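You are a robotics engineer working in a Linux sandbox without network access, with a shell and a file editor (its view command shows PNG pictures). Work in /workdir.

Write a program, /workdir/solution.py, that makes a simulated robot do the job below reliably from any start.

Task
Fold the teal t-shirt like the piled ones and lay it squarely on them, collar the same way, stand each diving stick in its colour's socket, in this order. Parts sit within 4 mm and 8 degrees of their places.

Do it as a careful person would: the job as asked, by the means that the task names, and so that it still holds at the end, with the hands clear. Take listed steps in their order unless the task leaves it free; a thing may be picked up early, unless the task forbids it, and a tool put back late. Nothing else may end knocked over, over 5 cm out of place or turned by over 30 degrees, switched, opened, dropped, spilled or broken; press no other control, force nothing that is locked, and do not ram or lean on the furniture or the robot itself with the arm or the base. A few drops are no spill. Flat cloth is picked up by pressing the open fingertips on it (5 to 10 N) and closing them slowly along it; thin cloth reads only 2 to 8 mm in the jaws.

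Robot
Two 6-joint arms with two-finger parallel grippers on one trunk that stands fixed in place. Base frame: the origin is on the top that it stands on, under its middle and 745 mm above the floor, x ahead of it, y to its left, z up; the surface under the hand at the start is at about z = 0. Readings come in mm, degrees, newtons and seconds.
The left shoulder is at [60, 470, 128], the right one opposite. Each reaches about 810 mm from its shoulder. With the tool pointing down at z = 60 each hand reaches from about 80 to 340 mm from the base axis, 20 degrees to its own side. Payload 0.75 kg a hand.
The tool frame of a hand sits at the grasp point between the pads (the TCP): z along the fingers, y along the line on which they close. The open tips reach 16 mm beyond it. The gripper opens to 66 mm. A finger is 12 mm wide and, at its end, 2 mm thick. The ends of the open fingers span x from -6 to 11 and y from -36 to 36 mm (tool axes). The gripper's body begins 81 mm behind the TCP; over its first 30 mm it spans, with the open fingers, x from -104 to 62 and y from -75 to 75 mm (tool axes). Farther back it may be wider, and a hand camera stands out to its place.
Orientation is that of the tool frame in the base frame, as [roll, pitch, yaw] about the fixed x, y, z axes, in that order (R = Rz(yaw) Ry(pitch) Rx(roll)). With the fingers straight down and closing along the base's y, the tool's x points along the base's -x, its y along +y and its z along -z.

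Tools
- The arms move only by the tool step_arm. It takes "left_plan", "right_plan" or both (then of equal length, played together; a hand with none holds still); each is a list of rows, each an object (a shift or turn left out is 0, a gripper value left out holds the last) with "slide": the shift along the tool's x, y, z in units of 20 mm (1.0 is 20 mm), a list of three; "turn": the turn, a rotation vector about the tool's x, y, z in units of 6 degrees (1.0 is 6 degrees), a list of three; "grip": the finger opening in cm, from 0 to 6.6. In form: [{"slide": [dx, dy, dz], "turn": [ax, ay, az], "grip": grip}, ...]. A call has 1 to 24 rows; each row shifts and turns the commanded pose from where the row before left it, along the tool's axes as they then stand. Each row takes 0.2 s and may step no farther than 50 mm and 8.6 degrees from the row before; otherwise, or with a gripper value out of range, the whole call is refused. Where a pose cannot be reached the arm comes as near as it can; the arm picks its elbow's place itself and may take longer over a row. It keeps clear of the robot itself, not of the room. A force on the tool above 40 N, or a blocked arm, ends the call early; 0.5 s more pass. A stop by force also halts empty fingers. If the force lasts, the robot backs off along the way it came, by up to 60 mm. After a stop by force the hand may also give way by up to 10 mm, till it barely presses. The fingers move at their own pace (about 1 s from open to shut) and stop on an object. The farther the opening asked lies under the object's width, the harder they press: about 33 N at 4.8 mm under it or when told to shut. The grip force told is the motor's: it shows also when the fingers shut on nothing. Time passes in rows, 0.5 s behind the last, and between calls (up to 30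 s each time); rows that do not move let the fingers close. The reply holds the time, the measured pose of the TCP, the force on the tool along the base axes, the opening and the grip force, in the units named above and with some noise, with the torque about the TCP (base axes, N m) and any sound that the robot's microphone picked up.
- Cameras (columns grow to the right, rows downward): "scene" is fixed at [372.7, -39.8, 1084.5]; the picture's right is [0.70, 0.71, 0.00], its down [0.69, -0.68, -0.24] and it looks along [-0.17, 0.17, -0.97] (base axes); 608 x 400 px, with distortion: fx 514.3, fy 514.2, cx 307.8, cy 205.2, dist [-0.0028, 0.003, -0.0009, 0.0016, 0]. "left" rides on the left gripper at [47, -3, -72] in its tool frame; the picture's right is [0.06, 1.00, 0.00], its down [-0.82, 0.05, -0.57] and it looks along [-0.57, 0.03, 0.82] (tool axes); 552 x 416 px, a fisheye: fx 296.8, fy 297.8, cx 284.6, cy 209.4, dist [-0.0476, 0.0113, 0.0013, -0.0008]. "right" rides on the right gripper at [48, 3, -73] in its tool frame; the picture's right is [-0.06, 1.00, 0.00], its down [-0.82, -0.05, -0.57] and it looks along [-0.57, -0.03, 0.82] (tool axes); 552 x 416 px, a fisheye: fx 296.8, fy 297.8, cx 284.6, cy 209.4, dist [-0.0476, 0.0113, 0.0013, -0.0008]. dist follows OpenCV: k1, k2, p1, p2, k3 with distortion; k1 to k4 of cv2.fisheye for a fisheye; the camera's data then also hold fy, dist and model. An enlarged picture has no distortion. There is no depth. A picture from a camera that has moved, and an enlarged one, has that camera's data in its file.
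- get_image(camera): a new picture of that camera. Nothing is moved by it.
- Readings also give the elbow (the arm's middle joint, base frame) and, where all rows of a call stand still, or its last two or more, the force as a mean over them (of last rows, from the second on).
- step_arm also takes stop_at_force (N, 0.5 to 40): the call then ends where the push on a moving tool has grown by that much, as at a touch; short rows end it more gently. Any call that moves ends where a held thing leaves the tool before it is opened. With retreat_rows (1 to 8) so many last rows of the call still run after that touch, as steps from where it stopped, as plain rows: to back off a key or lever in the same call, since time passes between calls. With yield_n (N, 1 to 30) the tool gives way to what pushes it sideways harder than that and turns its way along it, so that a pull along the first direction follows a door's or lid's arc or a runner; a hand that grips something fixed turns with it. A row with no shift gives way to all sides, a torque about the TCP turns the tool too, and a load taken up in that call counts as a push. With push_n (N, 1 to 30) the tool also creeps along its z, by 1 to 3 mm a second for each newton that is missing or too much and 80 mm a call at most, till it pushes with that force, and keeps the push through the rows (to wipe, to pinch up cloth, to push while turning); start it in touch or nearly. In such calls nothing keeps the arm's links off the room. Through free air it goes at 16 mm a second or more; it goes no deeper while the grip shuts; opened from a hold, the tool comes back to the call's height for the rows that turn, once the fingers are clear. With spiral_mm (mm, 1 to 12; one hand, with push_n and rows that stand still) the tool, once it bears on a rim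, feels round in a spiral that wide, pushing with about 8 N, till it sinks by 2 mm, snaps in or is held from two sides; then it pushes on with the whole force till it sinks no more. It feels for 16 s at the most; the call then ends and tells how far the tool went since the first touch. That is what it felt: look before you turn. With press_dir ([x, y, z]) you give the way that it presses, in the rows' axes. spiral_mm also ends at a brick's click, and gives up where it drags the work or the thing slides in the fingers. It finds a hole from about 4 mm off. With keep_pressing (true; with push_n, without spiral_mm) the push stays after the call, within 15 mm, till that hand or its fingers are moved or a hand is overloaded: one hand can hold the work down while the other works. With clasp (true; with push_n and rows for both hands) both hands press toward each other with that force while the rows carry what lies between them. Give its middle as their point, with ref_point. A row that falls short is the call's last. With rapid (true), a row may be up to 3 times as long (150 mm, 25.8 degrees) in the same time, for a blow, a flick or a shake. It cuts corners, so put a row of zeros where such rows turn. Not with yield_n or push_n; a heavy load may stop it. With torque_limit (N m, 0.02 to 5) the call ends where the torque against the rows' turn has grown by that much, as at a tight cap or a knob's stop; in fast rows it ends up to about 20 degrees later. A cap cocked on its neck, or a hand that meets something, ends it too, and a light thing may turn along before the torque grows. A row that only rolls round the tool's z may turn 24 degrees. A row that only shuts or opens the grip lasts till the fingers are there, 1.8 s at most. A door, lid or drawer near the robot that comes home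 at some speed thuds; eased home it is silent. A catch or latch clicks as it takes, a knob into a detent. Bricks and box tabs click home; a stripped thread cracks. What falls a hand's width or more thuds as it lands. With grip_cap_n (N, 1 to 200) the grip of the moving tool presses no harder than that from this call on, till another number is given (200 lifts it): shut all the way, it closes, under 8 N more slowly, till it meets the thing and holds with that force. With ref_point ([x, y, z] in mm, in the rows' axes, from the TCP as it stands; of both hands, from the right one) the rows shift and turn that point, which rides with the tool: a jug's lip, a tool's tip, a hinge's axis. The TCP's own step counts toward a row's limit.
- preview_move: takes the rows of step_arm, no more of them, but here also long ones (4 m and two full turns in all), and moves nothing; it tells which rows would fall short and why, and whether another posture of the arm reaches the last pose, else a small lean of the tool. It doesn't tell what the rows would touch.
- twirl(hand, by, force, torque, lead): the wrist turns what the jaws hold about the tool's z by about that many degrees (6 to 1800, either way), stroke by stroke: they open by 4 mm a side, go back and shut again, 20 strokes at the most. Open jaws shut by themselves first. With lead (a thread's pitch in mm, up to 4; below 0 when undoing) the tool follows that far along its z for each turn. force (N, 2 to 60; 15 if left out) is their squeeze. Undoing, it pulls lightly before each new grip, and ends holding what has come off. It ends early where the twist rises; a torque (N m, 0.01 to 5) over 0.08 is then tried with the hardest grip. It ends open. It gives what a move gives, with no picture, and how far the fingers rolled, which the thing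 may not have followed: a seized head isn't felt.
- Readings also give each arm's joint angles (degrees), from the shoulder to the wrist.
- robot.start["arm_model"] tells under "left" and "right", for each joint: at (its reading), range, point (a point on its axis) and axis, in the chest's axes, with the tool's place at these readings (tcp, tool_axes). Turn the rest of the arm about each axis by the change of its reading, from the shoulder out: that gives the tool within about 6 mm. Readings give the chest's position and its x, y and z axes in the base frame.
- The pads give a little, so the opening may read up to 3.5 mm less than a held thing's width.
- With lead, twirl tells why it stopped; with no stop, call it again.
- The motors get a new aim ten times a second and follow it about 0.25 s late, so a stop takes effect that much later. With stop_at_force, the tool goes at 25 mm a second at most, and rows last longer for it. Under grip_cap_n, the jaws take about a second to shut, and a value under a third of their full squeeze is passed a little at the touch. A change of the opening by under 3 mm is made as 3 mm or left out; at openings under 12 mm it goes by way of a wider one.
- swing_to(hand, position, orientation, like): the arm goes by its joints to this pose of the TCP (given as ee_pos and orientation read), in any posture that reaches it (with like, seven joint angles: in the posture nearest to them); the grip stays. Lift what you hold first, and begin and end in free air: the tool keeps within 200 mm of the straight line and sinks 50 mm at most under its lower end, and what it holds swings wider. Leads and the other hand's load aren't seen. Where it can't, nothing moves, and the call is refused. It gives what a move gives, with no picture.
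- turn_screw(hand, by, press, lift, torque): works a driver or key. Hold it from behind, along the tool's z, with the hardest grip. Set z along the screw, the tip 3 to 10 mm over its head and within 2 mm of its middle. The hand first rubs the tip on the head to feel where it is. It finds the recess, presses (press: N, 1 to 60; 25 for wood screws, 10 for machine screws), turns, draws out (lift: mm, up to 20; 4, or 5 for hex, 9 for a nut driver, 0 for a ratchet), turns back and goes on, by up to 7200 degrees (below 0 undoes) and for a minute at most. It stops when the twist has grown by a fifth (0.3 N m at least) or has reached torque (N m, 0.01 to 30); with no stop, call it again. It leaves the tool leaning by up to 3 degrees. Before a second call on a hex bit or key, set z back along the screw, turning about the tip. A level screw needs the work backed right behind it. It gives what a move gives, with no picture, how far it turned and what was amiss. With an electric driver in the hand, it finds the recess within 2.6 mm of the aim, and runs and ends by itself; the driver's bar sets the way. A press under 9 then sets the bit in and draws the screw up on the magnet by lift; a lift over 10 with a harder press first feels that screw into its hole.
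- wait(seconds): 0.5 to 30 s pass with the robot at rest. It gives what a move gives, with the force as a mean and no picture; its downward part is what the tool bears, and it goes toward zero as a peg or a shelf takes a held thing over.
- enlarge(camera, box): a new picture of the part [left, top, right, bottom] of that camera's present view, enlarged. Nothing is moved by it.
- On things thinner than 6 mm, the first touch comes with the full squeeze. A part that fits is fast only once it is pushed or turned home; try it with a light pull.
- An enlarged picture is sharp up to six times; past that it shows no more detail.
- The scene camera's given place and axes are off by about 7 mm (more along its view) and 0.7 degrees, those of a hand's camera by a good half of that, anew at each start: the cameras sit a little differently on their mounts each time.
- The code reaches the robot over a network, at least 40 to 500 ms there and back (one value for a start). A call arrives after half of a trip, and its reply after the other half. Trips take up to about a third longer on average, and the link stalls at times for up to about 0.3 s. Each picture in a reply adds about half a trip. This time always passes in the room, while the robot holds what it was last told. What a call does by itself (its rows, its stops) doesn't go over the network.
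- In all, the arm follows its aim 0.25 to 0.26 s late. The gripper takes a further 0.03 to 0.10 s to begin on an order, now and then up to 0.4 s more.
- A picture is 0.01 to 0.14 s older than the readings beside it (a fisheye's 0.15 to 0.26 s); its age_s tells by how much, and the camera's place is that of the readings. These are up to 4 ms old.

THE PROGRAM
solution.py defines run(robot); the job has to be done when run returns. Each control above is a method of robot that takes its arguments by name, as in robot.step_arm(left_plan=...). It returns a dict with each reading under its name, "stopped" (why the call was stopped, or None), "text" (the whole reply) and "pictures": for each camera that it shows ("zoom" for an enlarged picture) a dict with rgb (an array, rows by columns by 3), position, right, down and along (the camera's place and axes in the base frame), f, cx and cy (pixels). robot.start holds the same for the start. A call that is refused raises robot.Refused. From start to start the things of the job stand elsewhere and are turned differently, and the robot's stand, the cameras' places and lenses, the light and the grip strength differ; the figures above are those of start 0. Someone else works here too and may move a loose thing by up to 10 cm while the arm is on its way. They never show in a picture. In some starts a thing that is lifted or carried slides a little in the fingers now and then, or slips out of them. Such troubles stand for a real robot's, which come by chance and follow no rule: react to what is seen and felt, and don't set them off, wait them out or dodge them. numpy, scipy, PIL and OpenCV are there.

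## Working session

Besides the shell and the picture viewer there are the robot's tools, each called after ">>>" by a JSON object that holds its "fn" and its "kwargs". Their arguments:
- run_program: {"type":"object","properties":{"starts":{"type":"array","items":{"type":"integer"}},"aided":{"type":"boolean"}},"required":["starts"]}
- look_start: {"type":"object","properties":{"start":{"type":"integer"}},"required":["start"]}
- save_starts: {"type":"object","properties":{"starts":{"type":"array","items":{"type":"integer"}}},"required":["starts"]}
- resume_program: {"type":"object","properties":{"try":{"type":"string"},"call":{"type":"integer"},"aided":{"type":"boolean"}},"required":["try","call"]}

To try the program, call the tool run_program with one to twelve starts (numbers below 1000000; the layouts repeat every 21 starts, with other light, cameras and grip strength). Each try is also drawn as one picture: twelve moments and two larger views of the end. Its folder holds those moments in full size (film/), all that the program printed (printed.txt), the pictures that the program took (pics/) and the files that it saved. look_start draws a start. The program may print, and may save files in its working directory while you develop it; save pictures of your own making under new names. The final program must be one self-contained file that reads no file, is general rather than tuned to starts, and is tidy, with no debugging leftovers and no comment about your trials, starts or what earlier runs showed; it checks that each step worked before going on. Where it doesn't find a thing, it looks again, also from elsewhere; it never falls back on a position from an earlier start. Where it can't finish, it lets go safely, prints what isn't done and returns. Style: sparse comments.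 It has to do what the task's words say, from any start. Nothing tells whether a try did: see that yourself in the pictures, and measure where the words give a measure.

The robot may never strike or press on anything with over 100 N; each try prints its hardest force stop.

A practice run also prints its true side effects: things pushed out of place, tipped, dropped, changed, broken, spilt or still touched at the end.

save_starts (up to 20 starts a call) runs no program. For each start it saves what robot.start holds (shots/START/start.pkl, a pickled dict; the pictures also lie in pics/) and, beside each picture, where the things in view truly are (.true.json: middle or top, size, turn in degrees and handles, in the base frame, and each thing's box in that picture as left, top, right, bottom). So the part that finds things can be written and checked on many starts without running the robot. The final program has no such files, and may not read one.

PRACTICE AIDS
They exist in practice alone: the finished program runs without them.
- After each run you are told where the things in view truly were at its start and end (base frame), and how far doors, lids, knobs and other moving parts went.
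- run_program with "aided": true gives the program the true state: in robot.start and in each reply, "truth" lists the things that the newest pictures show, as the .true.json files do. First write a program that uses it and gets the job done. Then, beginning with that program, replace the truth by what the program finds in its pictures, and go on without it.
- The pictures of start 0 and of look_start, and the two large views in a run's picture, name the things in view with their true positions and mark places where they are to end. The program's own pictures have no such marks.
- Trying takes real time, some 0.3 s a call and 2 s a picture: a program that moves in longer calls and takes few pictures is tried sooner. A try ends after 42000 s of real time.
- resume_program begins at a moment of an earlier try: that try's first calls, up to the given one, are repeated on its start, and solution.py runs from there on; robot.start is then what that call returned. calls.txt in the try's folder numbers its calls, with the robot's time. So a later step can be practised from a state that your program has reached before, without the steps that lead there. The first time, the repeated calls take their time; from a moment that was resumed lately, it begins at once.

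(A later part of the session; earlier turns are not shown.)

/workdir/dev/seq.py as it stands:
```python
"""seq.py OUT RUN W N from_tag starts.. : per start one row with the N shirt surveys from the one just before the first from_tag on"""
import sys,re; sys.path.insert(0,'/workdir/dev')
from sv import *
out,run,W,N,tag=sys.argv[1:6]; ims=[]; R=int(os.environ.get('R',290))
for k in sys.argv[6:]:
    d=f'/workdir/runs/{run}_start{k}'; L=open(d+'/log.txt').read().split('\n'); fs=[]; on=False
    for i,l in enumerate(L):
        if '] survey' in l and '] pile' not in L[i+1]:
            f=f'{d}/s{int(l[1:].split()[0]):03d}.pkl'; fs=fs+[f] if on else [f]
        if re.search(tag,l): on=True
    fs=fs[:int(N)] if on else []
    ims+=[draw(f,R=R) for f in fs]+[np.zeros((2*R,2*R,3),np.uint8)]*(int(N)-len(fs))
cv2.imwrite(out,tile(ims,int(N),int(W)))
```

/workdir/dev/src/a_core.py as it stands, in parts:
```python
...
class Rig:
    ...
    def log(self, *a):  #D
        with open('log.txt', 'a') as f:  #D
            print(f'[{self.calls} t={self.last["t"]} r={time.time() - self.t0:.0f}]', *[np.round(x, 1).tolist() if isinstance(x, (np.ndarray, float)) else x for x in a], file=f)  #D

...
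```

>>> {"fn": "run_program", "kwargs": {"starts": [0,1,2,3,4,5,6,8], "aided": true}}

```text
start 0: the program ran to its end; ended at 87 s after 48 calls; force stops 0; side effects: none; picture: runs/017_start0/film.png
truly, at the start (base frame, mm): teal t-shirt middle [369.0, -128.0, 26.0], its own corners (two of the hem, then the upper outer ends) [[351.0, -121.0, 1.0], [385.0, -179.0, 1.0], [407.0, -215.0, 5.0], [302.0, -55.0, 1.0]], the middle of its top edge [370.0, -243.0, 1.0], 24% lying open; red diving stick middle [469.0, 410.0, 8.0], turned -30.0 degrees; yellow diving stick middle [521.0, 219.0, 8.0], turned 127.0 degrees; green diving stick middle [369.0, 235.0, 8.0], turned -38.0 degrees; blue diving stick middle [520.0, 443.0, 8.0], turned 0.0 degrees; pink diving stick middle [411.0, 403.0, 8.0], turned 88.0 degrees; purple diving stick middle [445.0, 158.0, 8.0], turned 153.0 degrees; folded white t-shirt middle [172.0, 189.0, 31.0], turned 79.0 degrees; diving stick stand middle [295.0, 435.0, 18.0], turned -180.0 degrees; folded orange t-shirt middle [175.0, 201.0, 10.0], turned 76.0 degrees
truly, at the end (base frame, mm): teal t-shirt middle [368.0, -122.0, 19.0], its own corners (two of the hem, then the upper outer ends) [[349.0, -123.0, 1.0], [388.0, -175.0, 1.0], [411.0, -210.0, 6.0], [305.0, -44.0, 1.0]], the middle of its top edge [363.0, -246.0, 2.0], 26% lying open; red diving stick middle [469.0, 410.0, 8.0], turned -30.0 degrees; yellow diving stick middle [521.0, 219.0, 8.0], turned 127.0 degrees; green diving stick middle [369.0, 235.0, 8.0], turned -38.0 degrees; blue diving stick middle [520.0, 443.0, 8.0], turned 0.0 degrees; pink diving stick middle [411.0, 403.0, 8.0], turned 88.0 degrees; purple diving stick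 middle [445.0, 158.0, 8.0], turned 153.0 degrees; diving stick stand middle [295.0, 435.0, 18.0], turned -180.0 degrees; folded white t-shirt middle [172.0, 189.0, 31.0], turned 79.0 degrees; folded orange t-shirt middle [175.0, 201.0, 10.0], turned 76.0 degrees

start 1: the program ran to its end; ended at 94 s after 48 calls; force stops 0; side effects: none; picture: runs/017_start1/film.png
truly, at the start (base frame, mm): teal t-shirt middle [274.0, -259.0, 26.0], its own corners (two of the hem, then the upper outer ends) [[256.0, -263.0, 1.0], [316.0, -293.0, 1.0], [354.0, -312.0, 5.0], [179.0, -234.0, 1.0]], the middle of its top edge [337.0, -356.0, 1.0], 24% lying open; red diving stick middle [468.0, 310.0, 8.0], turned -30.0 degrees; yellow diving stick middle [526.0, 62.0, 8.0], turned 125.0 degrees; green diving stick middle [382.0, 171.0, 8.0], turned -25.0 degrees; blue diving stick middle [532.0, 211.0, 8.0], turned 6.0 degrees; pink diving stick middle [409.0, 329.0, 8.0], turned 38.0 degrees; purple diving stick middle [465.0, 144.0, 8.0], turned 148.0 degrees; folded white t-shirt middle [210.0, 43.0, 31.0], turned 94.0 degrees; folded orange t-shirt middle [208.0, 49.0, 10.0], turned 92.0 degrees; diving stick stand middle [295.0, 335.0, 18.0], turned -180.0 degrees
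truly, at the end (base frame, mm): teal t-shirt middle [281.0, -255.0, 19.0], its own corners (two of the hem, then the upper outer ends) [[266.0, -259.0, 1.0], [330.0, -283.0, 1.0], [371.0, -299.0, 7.0], [174.0, -210.0, 1.0]], the middle of its top edge [342.0, -370.0, 2.0], 27% lying open; red diving stick middle [468.0, 310.0, 8.0], turned -30.0 degrees; yellow diving stick middle [526.0, 62.0, 8.0], turned 125.0 degrees; green diving stick middle [382.0, 171.0, 8.0], turned -25.0 degrees; blue diving stick middle [532.0, 211.0, 8.0], turned 6.0 degrees; pink diving stick middle [409.0, 329.0, 8.0], turned 38.0 degrees; purple diving stick middle [465.0, 144.0, 8.0], turned 148.0 degrees; diving stick stand middle [295.0, 335.0, 18.0], turned -180.0 degrees; folded white t-shirt middle [210.0, 43.0, 31.0], turned 94.0 degrees; folded orange t-shirt middle [208.0, 49.0, 10.0], turned 92.0 degrees

start 2: the program ran to its end; ended at 82 s after 48 calls; force stops 0; side effects: none; picture: runs/017_start2/film.png
truly, at the start (base frame, mm): teal t-shirt middle [340.0, -396.0, 26.0], its own corners (two of the hem, then the upper outer ends) [[322.0, -392.0, 1.0], [364.0, -444.0, 1.0], [392.0, -476.0, 5.0], [264.0, -334.0, 1.0]], the middle of its top edge [359.0, -510.0, 1.0], 24% lying open; red diving stick middle [469.0, 210.0, 8.0], turned -30.0 degrees; yellow diving stick middle [519.0, 25.0, 8.0], turned 142.0 degrees; green diving stick middle [407.0, 59.0, 8.0], turned -17.0 degrees; blue diving stick middle [512.0, 196.0, 8.0], turned 12.0 degrees; pink diving stick middle [411.0, 208.0, 8.0], turned 29.0 degrees; purple diving stick middle [469.0, 35.0, 8.0], turned 173.0 degrees; folded white t-shirt middle [228.0, -49.0, 31.0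], turned 76.0 degrees; folded orange t-shirt middle [232.0, -40.0, 10.0], turned 74.0 degrees; diving stick stand middle [295.0, 235.0, 18.0], turned -180.0 degrees
truly, at the end (base frame, mm): teal t-shirt middle [342.0, -396.0, 18.0], its own corners (two of the hem, then the upper outer ends) [[325.0, -395.0, 1.0], [374.0, -442.0, 1.0], [399.0, -475.0, 4.0], [261.0, -325.0, 1.0]], the middle of its top edge [363.0, -516.0, 2.0], 27% lying open; red diving stick middle [469.0, 210.0, 8.0], turned -30.0 degrees; yellow diving stick middle [519.0, 25.0, 8.0], turned 142.0 degrees; green diving stick middle [407.0, 59.0, 8.0], turned -17.0 degrees; blue diving stick middle [512.0, 196.0, 8.0], turned 12.0 degrees; pink diving stick middle [411.0, 208.0, 8.0], turned 29.0 degrees; purple diving stick middle [469.0, 35.0, 8.0], turned 173.0 degrees; diving stick stand middle [295.0, 235.0, 18.0], turned -180.0 degrees; folded white t-shirt middle [228.0, -49.0, 31.0], turned 76.0 degrees; folded orange t-shirt middle [232.0, -40.0, 10.0], turned 74.0 degrees

start 3: the program ran to its end; ended at 80 s after 48 calls; force stops 0; side effects: none; picture: runs/017_start3/film.png
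truly, at the start (base frame, mm): teal t-shirt middle [328.0, -341.0, 26.0], its own corners (two of the hem, then the upper outer ends) [[309.0, -339.0, 1.0], [357.0, -386.0, 1.0], [387.0, -416.0, 5.0], [245.0, -287.0, 1.0]], the middle of its top edge [358.0, -452.0, 1.0], 24% lying open; red diving stick middle [411.0, 279.0, 8.0], turned -27.0 degrees; yellow diving stick middle [471.0, 65.0, 8.0], turned 140.0 degrees; green diving stick middle [375.0, 121.0, 8.0], turned -15.0 degrees; blue diving stick middle [468.0, 267.0, 8.0], turned 17.0 degrees; pink diving stick middle [369.0, 260.0, 8.0], turned 32.0 degrees; purple diving stick middle [383.0, -14.0, 8.0], turned -175.0 degrees; folded white t-shirt middle [212.0, 83.0, 31.0], turned 94.0 degrees; diving stick stand middle [245.0, 285.0, 18.0], turned -180.0 degrees; folded orange t-shirt middle [210.0, 89.0, 10.0], turned 92.0 degrees
truly, at the end (base frame, mm): teal t-shirt middle [339.0, -344.0, 18.0], its own corners (two of the hem, then the upper outer ends) [[309.0, -349.0, 2.0], [383.0, -380.0, 1.0], [414.0, -407.0, 5.0], [241.0, -289.0, 1.0]], the middle of its top edge [387.0, -468.0, 2.0], 27% lying open; red diving stick middle [411.0, 279.0, 8.0], turned -27.0 degrees; yellow diving stick middle [471.0, 65.0, 8.0], turned 140.0 degrees; green diving stick middle [375.0, 121.0, 8.0], turned -15.0 degrees; blue diving stick middle [468.0, 267.0, 8.0], turned 17.0 degrees; pink diving stick middle [369.0, 260.0, 8.0], turned 32.0 degrees; purple diving stick middle [383.0, -14.0, 8.0], turned -175.0 degrees; diving stick stand middle [245.0, 285.0, 18.0], turned -180.0 degrees; folded white t-shirt middle [212.0, 83.0, 31.0], turned 94.0 degrees; folded orange t-shirt middle [210.0, 89.0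, 10.0], turned 92.0 degrees

start 4: the program ran to its end; ended at 87 s after 48 calls; force stops 0; side effects: none; picture: runs/017_start4/film.png
truly, at the start (base frame, mm): teal t-shirt middle [342.0, -219.0, 26.0], its own corners (two of the hem, then the upper outer ends) [[323.0, -220.0, 1.0], [377.0, -260.0, 1.0], [411.0, -284.0, 5.0], [253.0, -177.0, 1.0]], the middle of its top edge [387.0, -325.0, 1.0], 24% lying open; red diving stick middle [456.0, 319.0, 8.0], turned -34.0 degrees; yellow diving stick middle [521.0, 144.0, 8.0], turned 132.0 degrees; green diving stick middle [407.0, 153.0, 8.0], turned -3.0 degrees; blue diving stick middle [511.0, 347.0, 8.0], turned -5.0 degrees; pink diving stick middle [403.0, 304.0, 8.0], turned 53.0 degrees; purple diving stick middle [466.0, 106.0, 8.0], turned 159.0 degrees; folded white t-shirt middle [203.0, 113.0, 31.0], turned 93.0 degrees; diving stick stand middle [295.0, 335.0, 18.0], turned -180.0 degrees; folded orange t-shirt middle [202.0, 120.0, 10.0], turned 91.0 degrees
truly, at the end (base frame, mm): teal t-shirt middle [352.0, -215.0, 19.0], its own corners (two of the hem, then the upper outer ends) [[332.0, -218.0, 1.0], [392.0, -252.0, 1.0], [426.0, -275.0, 5.0], [255.0, -162.0, 4.0]], the middle of its top edge [404.0, -327.0, 2.0], 26% lying open; red diving stick middle [456.0, 319.0, 8.0], turned -34.0 degrees; yellow diving stick middle [521.0, 144.0, 8.0], turned 132.0 degrees; green diving stick middle [407.0, 153.0, 8.0], turned -3.0 degrees; blue diving stick middle [511.0, 347.0, 8.0], turned -5.0 degrees; pink diving stick middle [403.0, 304.0, 8.0], turned 53.0 degrees; purple diving stick middle [466.0, 106.0, 8.0], turned 159.0 degrees; diving stick stand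 middle [295.0, 335.0, 18.0], turned -180.0 degrees; folded white t-shirt middle [203.0, 113.0, 31.0], turned 93.0 degrees; folded orange t-shirt middle [202.0, 120.0, 10.0], turned 91.0 degrees

start 5: the program ran to its end; ended at 83 s after 48 calls; force stops 0; side effects: none; picture: runs/017_start5/film.png
truly, at the start (base frame, mm): teal t-shirt middle [271.0, -158.0, 26.0], its own corners (two of the hem, then the upper outer ends) [[252.0, -157.0, 1.0], [302.0, -201.0, 1.0], [335.0, -229.0, 5.0], [185.0, -109.0, 1.0]], the middle of its top edge [308.0, -267.0, 1.0], 24% lying open; red diving stick middle [460.0, 346.0, 8.0], turned -33.0 degrees; yellow diving stick middle [510.0, 197.0, 8.0], turned 117.0 degrees; green diving stick middle [400.0, 123.0, 8.0], turned 3.0 degrees; blue diving stick middle [518.0, 356.0, 8.0], turned 1.0 degrees; pink diving stick middle [411.0, 352.0, 8.0], turned 26.0 degrees; purple diving stick middle [470.0, 210.0, 8.0], turned 162.0 degrees; folded white t-shirt middle [214.0, 91.0, 31.0], turned 113.0 degrees; folded orange t-shirt middle [212.0, 100.0, 10.0], turned 111.0 degrees; diving stick stand middle [295.0, 385.0, 18.0], turned -180.0 degrees
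truly, at the end (base frame, mm): teal t-shirt middle [275.0, -158.0, 20.0], its own corners (two of the hem, then the upper outer ends) [[257.0, -157.0, 1.0], [315.0, -195.0, 1.0], [349.0, -220.0, 5.0], [176.0, -87.0, 1.0]], the middle of its top edge [317.0, -267.0, 2.0], 26% lying open; red diving stick middle [460.0, 346.0, 8.0], turned -33.0 degrees; yellow diving stick middle [510.0, 197.0, 8.0], turned 117.0 degrees; green diving stick middle [400.0, 123.0, 8.0], turned 3.0 degrees; blue diving stick middle [518.0, 356.0, 8.0], turned 1.0 degrees; pink diving stick middle [411.0, 352.0, 8.0], turned 26.0 degrees; purple diving stick middle [470.0, 210.0, 8.0], turned 162.0 degrees; folded white t-shirt middle [214.0, 91.0, 31.0], turned 113.0 degrees; folded orange t-shirt middle [212.0, 100.0, 10.0], turned 111.0 degrees; diving stick stand middle [295.0, 385.0, 18.0], turned -180.0 degrees

start 6: the program ran to its end; ended at 87 s after 48 calls; force stops 0; side effects: none; picture: runs/017_start6/film.png
truly, at the start (base frame, mm): teal t-shirt middle [335.0, -318.0, 26.0], its own corners (two of the hem, then the upper outer ends) [[317.0, -326.0, 1.0], [382.0, -344.0, 1.0], [423.0, -354.0, 5.0], [236.0, -312.0, 1.0]], the middle of its top edge [415.0, -400.0, 1.0], 24% lying open; red diving stick middle [471.0, 201.0, 8.0], turned -35.0 degrees; yellow diving stick middle [513.0, 23.0, 8.0], turned 112.0 degrees; green diving stick middle [427.0, 41.0, 8.0], turned -12.0 degrees; blue diving stick middle [520.0, 257.0, 8.0], turned 16.0 degrees; pink diving stick middle [405.0, 262.0, 8.0], turned 27.0 degrees; purple diving stick middle [470.0, 60.0, 8.0], turned 162.0 degrees; folded white t-shirt middle [226.0, 38.0, 31.0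], turned 75.0 degrees; diving stick stand middle [295.0, 235.0, 18.0], turned -180.0 degrees; folded orange t-shirt middle [230.0, 46.0, 10.0], turned 72.0 degrees
truly, at the end (base frame, mm): teal t-shirt middle [343.0, -316.0, 19.0], its own corners (two of the hem, then the upper outer ends) [[326.0, -323.0, 1.0], [394.0, -327.0, 1.0], [433.0, -333.0, 8.0], [224.0, -314.0, 3.0]], the middle of its top edge [437.0, -390.0, 2.0], 26% lying open; red diving stick middle [471.0, 201.0, 8.0], turned -35.0 degrees; yellow diving stick middle [513.0, 23.0, 8.0], turned 112.0 degrees; green diving stick middle [427.0, 41.0, 8.0], turned -12.0 degrees; blue diving stick middle [520.0, 257.0, 8.0], turned 16.0 degrees; pink diving stick middle [405.0, 262.0, 8.0], turned 27.0 degrees; purple diving stick middle [470.0, 60.0, 8.0], turned 162.0 degrees; diving stick stand middle [295.0, 235.0, 18.0], turned -180.0 degrees; folded white t-shirt middle [226.0, 38.0, 31.0], turned 75.0 degrees; folded orange t-shirt middle [230.0, 46.0, 10.0], turned 72.0 degrees

start 8: the program ran to its end; ended at 88 s after 48 calls; force stops 0; side effects: none; picture: runs/017_start8/film.png
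truly, at the start (base frame, mm): teal t-shirt middle [312.0, -221.0, 26.0], its own corners (two of the hem, then the upper outer ends) [[293.0, -224.0, 1.0], [351.0, -258.0, 1.0], [387.0, -279.0, 5.0], [219.0, -189.0, 1.0]], the middle of its top edge [367.0, -322.0, 1.0], 24% lying open; red diving stick middle [469.0, 363.0, 8.0], turned -28.0 degrees; yellow diving stick middle [523.0, 161.0, 8.0], turned 132.0 degrees; green diving stick middle [418.0, 158.0, 8.0], turned 1.0 degrees; blue diving stick middle [511.0, 359.0, 8.0], turned 6.0 degrees; pink diving stick middle [400.0, 353.0, 8.0], turned 49.0 degrees; purple diving stick middle [472.0, 223.0, 8.0], turned 164.0 degrees; diving stick stand middle [295.0, 385.0, 18.0], turned -180.0 degrees; folded white t-shirt middle [237.0, 120.0, 31.0], turned 93.0 degrees; folded orange t-shirt middle [236.0, 127.0, 10.0], turned 91.0 degrees
truly, at the end (base frame, mm): teal t-shirt middle [319.0, -214.0, 19.0], its own corners (two of the hem, then the upper outer ends) [[299.0, -220.0, 1.0], [363.0, -248.0, 1.0], [401.0, -265.0, 6.0], [202.0, -173.0, 1.0]], the middle of its top edge [382.0, -325.0, 3.0], 27% lying open; red diving stick middle [469.0, 363.0, 8.0], turned -28.0 degrees; yellow diving stick middle [523.0, 161.0, 8.0], turned 132.0 degrees; green diving stick middle [418.0, 158.0, 8.0], turned 1.0 degrees; blue diving stick middle [511.0, 359.0, 8.0], turned 6.0 degrees; pink diving stick middle [400.0, 353.0, 8.0], turned 49.0 degrees; purple diving stick middle [472.0, 223.0, 8.0], turned 164.0 degrees; diving stick stand middle [295.0, 385.0, 18.0], turned -180.0 degrees; folded white t-shirt middle [237.0, 120.0, 31.0], turned 93.0 degrees; folded orange t-shirt middle [236.0, 127.0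, 10.0], turned 91.0 degrees
```

```bash
cd /workdir/runs; grep -h Trace 017_start*/log.txt | head -3; python - <<'E'
import glob,re,collections
R=collections.defaultdict(list)
for d in sorted(glob.glob('017_start*')):
    cur=[]
    for l in open(d+'/log.txt'):
        m=re.search(r't=([\d.]+) r=(\d+)\] P (\d) (\w+) ([\d.]+) ([\d.]+) z (-?\d+) (.*)',l)
        if m:
            cur.append(f"{m[5]}/{m[6]}"+('' if m[8]=='None' else '!'))
            if m[4]=='lift': R[m[3]].append(' '.join(cur)); cur=[]
for k in sorted(R): print('M'+k,' | '.join(R[k]))
E
tail -12 017_start0/log.txt | cut -c1-100
```

```text
M0 4.3/24.2 4.3/23.9 4.1/23.4 | 3.5/7.7 3.5/7.3 3.5/7.5 | 2.8/25.1 2.8/24.6 2.8/25.4 | 1.9/29.3 1.9/29.0 1.7/28.9 | 8.2/4.1 8.2/3.9 3.5/28.3 | 8.6/4.1 8.6/4.3 3.6/27.5 | 2.9/9.9 2.9/9.8 2.7/10.1 | 1.7/33.5 1.7/33.1 1.7/33.1
M1 0.0/20.1 0.0/20.9 0.0/20.9 | 5.7/14.9 5.7/15.1 5.4/14.0 | 5.2/3.4 5.2/3.3 2.8/24.8 | 3.7/28.9 3.7/29.5 3.6/29.2 | 0.0/0.1 0.0/0.3 0.0/0.0 | 1.8/32.9 1.8/33.3 1.8/32.6 | 6.9/4.7 6.9/5.4 3.4/24.0 | 4.0/32.9 4.0/32.2 4.0/33.0
M2 0.0/23.1 0.0/22.9 0.0/22.5 | 4.9/21.0 4.9/21.2 4.6/21.0 | 3.8/8.0 3.8/7.6 3.6/7.3 | 2.2/25.5 2.2/25.5 2.2/25.3 | 0.0/6.8 0.0/6.6 0.0/7.3 | 0.0/25.6 0.0/25.8 0.0/26.3 | 3.8/19.9 3.8/23.9 3.6/23.6 | 2.0/30.1 2.0/29.8 2.0/29.8
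M3 0.0/26.1 0.0/25.4 0.0/26.3 | 2.7/6.9 2.7/6.7 2.4/6.9 | 4.0/24.3 4.0/25.0 4.0/24.9 | 4.1/28.9 4.1/28.7 3.9/28.8 | 2.3/33.3 2.3/33.2 2.3/33.1 | 0.0/26.2 0.0/26.5 0.0/26.5 | 2.9/4.0 2.9/4.0 1.9/24.1 | 3.6/30.5 3.6/31.2 3.6/31.0
M4 1.6/33.3 1.6/33.3 1.6/33.3 | 2.4/20.9 2.4/20.8 2.4/20.6 | 2.8/4.9 2.8/4.2 2.8/3.6 | 4.2/29.3 4.2/28.9 4.2/29.1 | 4.7/32.6 4.7/33.0 4.3/32.7 | 3.6/33.0 3.6/33.2 3.2/33.4 | 4.2/7.0 4.2/6.7 2.9/3.4 | 2.6/5.6 2.6/6.1 2.3/4.3
M5 14.0/2.1 3.4/7.8 3.2/6.9 | 16.5/2.8 6.2/7.0 1.9/21.2 | 12.0/1.5 0.0/2.7 0.0/2.7 | 16.0/3.3 7.7/9.1 3.1/29.6 | 12.9/0.9 3.5/11.0 3.5/10.3 | 10.8/3.2 4.3/33.0 4.3/32.9 | 10.1/1.2 3.8/8.3 3.6/8.1 | 10.6/0.8 0.0/24.0 0.0/23.7
M6 4.9/32.9 4.9/32.7 4.9/33.1 | 3.5/12.2 3.8/8.9 3.2/20.5 | 2.4/5.7 1.8/25.1 1.8/25.1 | 2.7/25.3 2.7/29.0 2.6/29.1 | 3.5/32.8 3.5/32.9 3.5/33.3 | 3.6/13.8 3.2/33.1 2.9/32.4 | 5.0/24.6 6.1/10.8 6.1/10.8 | 2.0/32.4 3.3/4.5 2.3/32.6
[26 t=49.4 r=959] P 3 shut 0.0 26.1 z 5 None
[27 t=50.5 r=962] P 3 then 0.0 25.4 z 4 None
[28 t=51.4 r=964] P 3 lift 0.0 26.3 z 36 None
[32 t=61.9 r=1060] P 4 shut 1.6 33.3 z 7 None
[33 t=63.0 r=1103] P 4 then 1.6 33.3 z 6 None
[34 t=64.0 r=1134] P 4 lift 1.6 33.3 z 43 None
[38 t=72.0 r=1355] P 5 shut 14.0 2.1 z 14 None
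[39 t=72.9 r=1392] P 5 then 3.4 7.8 z 13 None
[40 t=73.8 r=1425] P 5 lift 3.2 6.9 z 40 None
[44 t=81.9 r=1593] P 6 shut 4.9 32.9 z 11 None
[45 t=83.0 r=1627] P 6 then 4.9 32.7 z 10 None
[46 t=84.0 r=1658] P 6 lift 4.9 33.1 z 34 None
```

```bash
cd /workdir/runs; for k in 105 109 110 112 115 118 119 122 125; do echo "== $k $(head -1 016_start$k/log.txt | sed -E "s/.*'first'/first/; s/, 'over.*//")"; grep -E "  sides|FOLD" 016_start$k/log.txt | sed -E 's/^\[[^]]*\] +//' | tr '\n' ';' | sed -E 's/FOLD (-?1) at ([0-9]+)\.[0-9] (-?[0-9]+)\.[0-9] line (-?[0-9]+)\.[0-9] free [0-9.]+/F\1(\2,\3>\4)/g; s/, /,/g; s/\),\(/ /g' | cut -c1-420; echo; done
```

```text
== 105 first: (40, 100), 'line': (70, 72), 'ahead': (0, 25), 'half': -1
F1(40,142>67);F-1(85,-147>-74);sides [(67,-87 69,-86 71,-85 75,-90 154,-162 199,-200 172,-177 138,-141 86,-85)] s -17.6 418.2;F1(269,189>83);F-1(264,-183>-83);sides [(70,-83 72,-82 74,-82 75,-86 82,-89 79,-91 81,-91 75,-92 74,-86)] s -9.1 431.6;

== 109 first: (70, 70), 'line': (70, 70), 'ahead': (25, 25), 'half': -1
F1(81,148>69);F-1(101,-139>-70);sides [(59,-81 60,-109 67,-91 74,-81 149,-116 192,-146 169,-163 140,-128 92,-69)] s 1.1 420.0;F1(274,179>83);F-1(307,-149>-83);sides [(56,-19 65,-103 70,-100 76,-78 81,-78 80,-84 86,-88 87,-92 90,-84)] s 10.6 431.2;sides [(99,26 120,-106 105,-130 122,-125 87,-96)] s 188.9 431.3;

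== 110 first: (70, 70), 'line': (70, 70), 'ahead': (0, 0), 'half': 1
F1(86,150>72);F-1(108,-141>-67);sides [(78,-32 99,-110 80,-78 80,-73 146,-178 196,-168 169,-152 135,-122 79,-68)] s 17.2 411.3;F1(276,179>83);F-1(274,-147>-83);sides [(108,-88 101,-102 90,-65 87,-94 85,-94 81,-95 76,-93 72,-76)] s 36.9 432.1;F1(80,103>83);sides [(88,-84 90,-99 93,-60 91,-90 90,-90 86,-91 80,-89 75,-74)] s 31.8 433.7;sides [(53,29 90,-79 95,-101 88,-116 88,-82)] s 17.4 223.1;

== 112 first: (0, 70), 'line': (62, 72), 'ahead': (25, 25), 'half': 1
F1(4,133>56);F-1(50,-150>-77);sides [(93,-66 108,-92 116,-113 125,-127 130,-208 169,-241 190,-208 170,-146 78,-69)] s -27.1 411.6;F1(291,171>83);F-1(280,-216>-83);sides [(81,-47 105,-64 115,-80 126,-81 120,-85 113,-82 101,-83 88,-83 75,-82)] s 4.9 455.6;F1(156,134>83);sides [(32,-84 65,-96 52,-103 48,-101 83,-95 97,-83 103,-73 105,-64 109,-54)] s -5.0 429.8;

== 115 first: (70, 0), 'line': (72, 62), 'ahead': (25, 25), 'half': -1
F1(66,92>72);F-1(6,-143>-61);sides [(136,-62 139,-71 118,-80 122,-89 125,-153 129,-209 143,-202 153,-160 116,-104)] s -9.6 431.8;F1(327,114>83);F-1(275,-206>-83);sides [(128,-56 146,-70 127,-82 106,-91 102,-97 103,-99 118,-97 125,-96 111,-87)] s -4.2 435.3;F1(63,99>83);sides [(121,-42 125,-57 117,-70 113,-81 115,-88 116,-90 129,-90 135,-87 120,-80)] s -7.1 434.0;

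== 118 first: (70, 70), 'line': (74, 74), 'ahead': (0, 0), 'half': -1
F1(82,142>70);F-1(77,-149>-77);sides [(83,-85 76,-85 75,-84 81,-98 124,-176 162,-201 175,-175 136,-135 80,-68)] s -13.6 411.1;F1(303,172>83);F-1(275,-174>-83);sides [(88,-81 79,-82 81,-80 80,-90 98,-100 93,-99 94,-96 92,-92 88,-83)] s 0.5 431.1;

== 119 first: (70, 70), 'line': (74, 74), 'ahead': (25, 25), 'half': 1
F1(66,140>73);F-1(69,-143>-74);sides [(86,-85 84,-81 83,-81 92,-92 147,-139 172,-168 197,-178 136,-122 80,-59)] s -5.2 408.5;F1(311,180>83);F-1(305,-176>-83);sides [(69,-79 78,-89 75,-88 83,-91 84,-95 87,-98 88,-98 86,-97 84,-95)] s 12.9 429.5;

== 122 first: (130, 0), 'line': (74, 62), 'ahead': (0, 40), 'half': 1
F1(140,144>69);F-1(16,-145>-66);sides [(65,-70 83,-71 63,-74 69,-80 73,-152 127,-203 147,-192 125,-153 93,-95)] s -2.0 421.3;F1(292,138>83);F-1(277,-195>-83);sides [(57,-71 86,-72 65,-75 69,-83 66,-94 112,-97 138,-99 121,-96 92,-91)] s 1.8 426.2;F1(298,126>83);sides [(55,-70 86,-72 65,-77 68,-84 61,-95 88,-99 97,-100 99,-99 84,-94)] s 1.9 426.5;sides [(80,-91 109,-107 115,-116 104,-121)] s 121.0 327.7;

== 125 first: (0, 130), 'line': (62, 74), 'ahead': (40, 0), 'half': -1
F1(26,137>55);F-1(119,-154>-80);sides [(57,-95 63,-95 66,-86 76,-90 138,-157 189,-195 169,-169 142,-137 86,-85)] s -11.0 425.4;F1(274,179>83);F-1(275,-167>-83);sides [(58,-94 64,-105 67,-88 71,-90 71,-90 74,-88 83,-88 90,-87 81,-82)] s -3.1 432.9;
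```

```bash
cd /workdir/dev; R=250 python seq.py /tmp/a0.png 016 240 4 '  body' 105 109 110 112 115; R=250 python seq.py /tmp/a1.png 016 240 4 '  body' 118 119 122 125 125; python -c "
import cv2,numpy as np
a=[cv2.imread(f'/tmp/a{i}.png') for i in range(2)]
cv2.imwrite('/tmp/a.png',np.hstack(a))"
```

```text
(no output)
```

View /tmp/a.png

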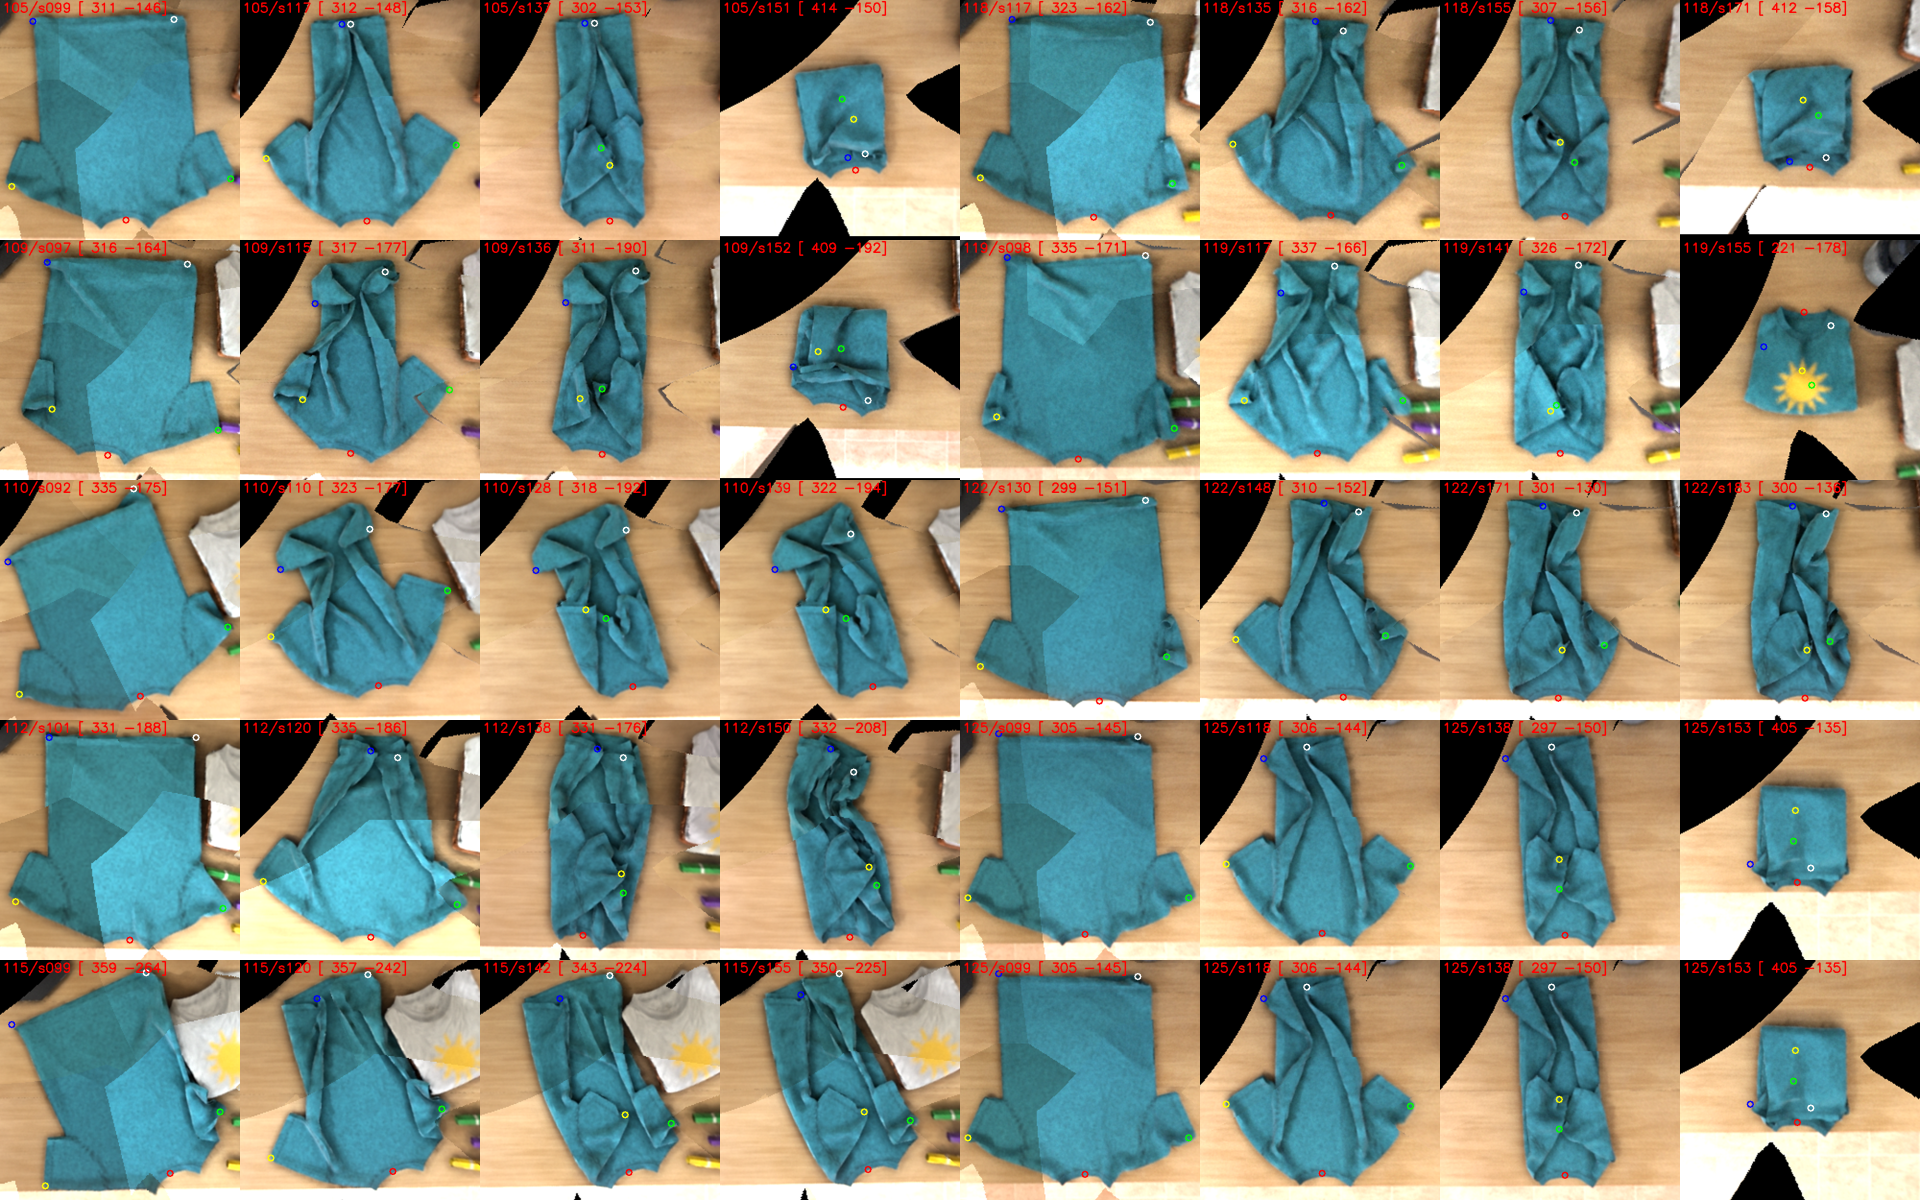

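```bash
cd /workdir/dev; awk '/def fold_half/,/def judge/' src_015/e_shirt.py; for k in 84 91 95 97; do awk '/TRANSFER/{f=1} f' ../runs/015_start$k/log.txt | grep -E "TRANSFER|grips|plan (l|r)|goal|carried|pile \[" | head -7 | cut -c1-200; done
```

```text
    def fold_half(self, body):
        depth = THIN_PINCH / 2
        grips, s, w = self.end_grips(body, -1, depth)
        root = s + THIN_PINCH / 2
        run = 2 * (LENGTH - FOLDED_LENGTH - 6 - root)
        self.rig.log('HALF', s, w, 'to', root + run)  #D
        arc = [both(body, root + run * f, w - w.mean() * f, 20 + run.mean() * z)
               for f, z in ((0.08, 0.15), (0.28, 0.34), (0.5, 0.41), (0.72, 0.34), (0.92, 0.16), (1, 0.04))]
        self.hands.transport(self.shirt, grips, [arc], THIN_PINCH + 4, depth, V['trail'])  #D
        self.hands.transport(self.shirt, grips, [arc], THIN_PINCH + 4, depth, TRAIL)  #F
        self.look([body.place(300, 0)])
        return self.follow(body)

    def lay_on_pile(self, angle, way, bias=(0, 0)):
        """Hang the folded shirt from its fold, which is its near (-1) or far (1) end, and lay it on the pile."""
        frame, _, width = squared(self.shirt.outline, angle)
        s = frame.local(self.shirt.outline)[:, 0]
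        THICK_PINCH = V['over']  #D
        length, neck, depth = np.ptp(s), s.max() if way < 0 else s.min(), THICK_PINCH / 2
        self.rig.log('TRANSFER', 'size', length, width, 'angle', frame.angle - angle, 'bias', vec(bias))  #D
        if abs(length - PILE_LENGTH) > 45 or abs(width - PILE_WIDTH) > 45:
            raise Upset("the folded shirt is out of shape")
        grips, s, w = self.end_grips(frame, way, depth)
        free = np.abs(s - neck) - THICK_PINCH / 2
        onto = Frame(self.pile.place((PILE_LENGTH - length) / 2 + bias[0], bias[1]), self.pile.angle)
        self.rig.log('  grips', s, w, 'free', free)  #D
        lifting = [both(frame, s - way * ahead, w, self.shirt.height + z) for ahead, z in ((35, 70), (80, 170))]
        lifting += [both(onto, ahead, w, PILE_TOP + free + 45) for ahead in ((100, 30, 0) if way > 0 else (30, 0))]
        if way < 0:
            lifting.insert(2, both(frame, s + 100, w, PILE_TOP + free + 45))
        laying = [both(onto, free * f, w, PILE_TOP + free * z) for f, z in ((0.02, 1.0), (0.22, 0.8), (0.52, 0.54), (0.8, 0.3))]
        laying.append(both(onto, free - 8, w, PILE_TOP + 24))
        self.hands.transport(self.shirt, grips, [lifting, laying], THICK_PINCH, depth, V['trail'], 30)  #D
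        self.hands.transport(self.shirt, grips, [lifting, laying], THICK_PINCH, depth, TRAIL, 30)  #F
        self.look_at_pile()

    def turn_onto_pile(self, body):
        rig = self.rig
        rig.move(right=park(rig, "right"))
        self.pile = self.hands.pile = find_pile(rig, self.pile.place(PILE_LENGTH / 2, 0))
        rig.move(left=(vec(250, 330, 280), aim(-40, 90), 66))
        self.lay_on_pile(body.angle, -1)

    def judge(self):
[175 t=338.4 r=3584] TRANSFER size 239.0 204.2 angle 2.0 bias [0.0, 0.0]
[175 t=338.4 r=3584]   grips [27.4, 14.4] [98.4, -83.2] free [194.8, 207.8]
[175 t=338.4 r=3585]   plan left cost 15.5 dips [80, 80, 70, 55, 55, 40, 40, 55, 70, 80, 90, 90, 90, 90, 90, 70, 70, 70, 70, 70, 70, 70, 50] trail 40
[175 t=338.4 r=3586]   plan right cost 25.6 dips [70, 70, 70, 70, 70, 70, 70, 70, 70, 70, 70, 70, 70, 56, 46, 35, 41, 51, 56, 62, 62, 62, 49] trail 38
[184 t=365.8 r=4107] carried l:[78, 308, 288] F[-1, -2, 3] w7.2 g11.3 r:[41, 130, 291] F[-1, 1, 4] w3.2 g20.1 
[185 t=369.4 r=4206] carried l:[256, 277, 62] F[-8, 4, 1] w6.9 g10.0 r:[239, 96, 60] F[-14, -22, -2] w3.2 g20.2 
[186 t=370.5 r=4235]    goal [261.2, 274.2, 66.0] [240.5, 93.4, 66.0] off [-0.6, -0.7, -0.6] [-2.7, -0.2, -12.5]
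[158 t=328.1 r=3345] TRANSFER size 238.5 209.3 angle 8.0 bias [0.0, 0.0]
[158 t=328.1 r=3345]   grips [27.9, 19.8] [100.9, -84.9] free [191.0, 199.1]
[158 t=328.1 r=3346]   plan left cost 18.4 dips [70, 70, 55, 55, 40, 40, 37, 40, 55, 70, 80, 80, 80, 80, 80, 90, 90, 90, 90, 70, 50] trail 40
[158 t=328.1 r=3347]   plan right cost 10.7 dips [90, 90, 90, 90, 90, 90, 80, 80, 80, 80, 80, 80, 80, 80, 80, 68, 68, 68, 68, 68, 49] trail 41
[167 t=353.7 r=3909] carried l:[139, 183, 279] F[3, -9, 6] w7.6 g24.5 r:[122, 0, 280] F[0, 4, 5] w7.0 g10.2 
[168 t=357.6 r=4056] carried l:[319, 171, 68] F[-11, 9, 0] w7.2 g23.6 r:[311, -15, 66] F[-18, -18, -1] w6.8 g9.8 
[168 t=357.6 r=4056]    goal [321.7, 169.6, 66.0] [313.4, -16.2, 66.0] off [-2.4, 1.0, 1.9] [-2.0, 1.3, -0.2]
[170 t=320.4 r=3411] TRANSFER size 244.3 201.8 angle 6.0 bias [0.0, 0.0]
[170 t=320.4 r=3411]   grips [28.9, 20.4] [87.4, -84.9] free [195.8, 204.2]
[170 t=320.4 r=3412]   plan left cost 9.1 dips [70, 70, 70, 62, 56, 50, 44, 56, 62, 70, 70, 70, 70, 70, 70, 70, 70, 70, 70, 70, 70] trail 0
[170 t=320.4 r=3412]   plan right cost 6.8 dips [90, 90, 90, 90, 90, 90, 70, 70, 70, 70, 70, 70, 70, 70, 70, 70, 70, 70, 70, 68, 68] trail 0
[179 t=342.1 r=3941] carried l:[93, 147, 281] F[2, 6, -8] w7.2 g20.8 r:[193, 7, 277] F[3, 21, 9] w6.6 g24.8 
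[180 t=345.1 r=4061] carried l:[248, 246, 70] F[0, -2, 7] w7.2 g20.6 r:[356, 118, 76] F[-11, -22, -3] w6.6 g24.7 
[181 t=346.1 r=4100]    goal [251.6, 251.6, 66.0] [355.5, 114.0, 66.0] off [0.2, -1.0, 0.8] [-0.9, 1.4, 1.2]
[159 t=324.3 r=3184] TRANSFER size 242.8 207.1 angle 3.0 bias [0.0, 0.0]
[159 t=324.3 r=3184]   grips [23.4, 19.4] [97.9, -92.3] free [201.6, 205.6]
[159 t=324.3 r=3184]   plan left cost 14.3 dips [80, 80, 70, 70, 55, 40, 40, 55, 70, 80, 80, 80, 80, 80, 70, 80, 90, 90, 90, 90, 70, 50] trail 40
[159 t=324.3 r=3185]   plan right cost 19.1 dips [90, 90, 90, 90, 90, 90, 90, 90, 90, 90, 80, 80, 62, 50, 39, 39, 46, 46, 49, 49, 49, 49] trail 40
[168 t=349.1 r=3712] carried l:[91, 251, 290] F[2, -4, 7] w5.0 g29.1 r:[58, 68, 275] F[5, 18, 4] w6.8 g21.9 
[169 t=352.6 r=3840] carried l:[278, 213, 63] F[-8, 6, 0] w5.0 g28.9 r:[251, 28, 78] F[-12, -15, -1] w6.5 g21.7 
[170 t=353.8 r=3889]    goal [281.9, 217.2, 66.0] [252.5, 29.2, 66.0] off [-1.0, -2.0, -0.1] [0.1, -1.2, 0.8]
```

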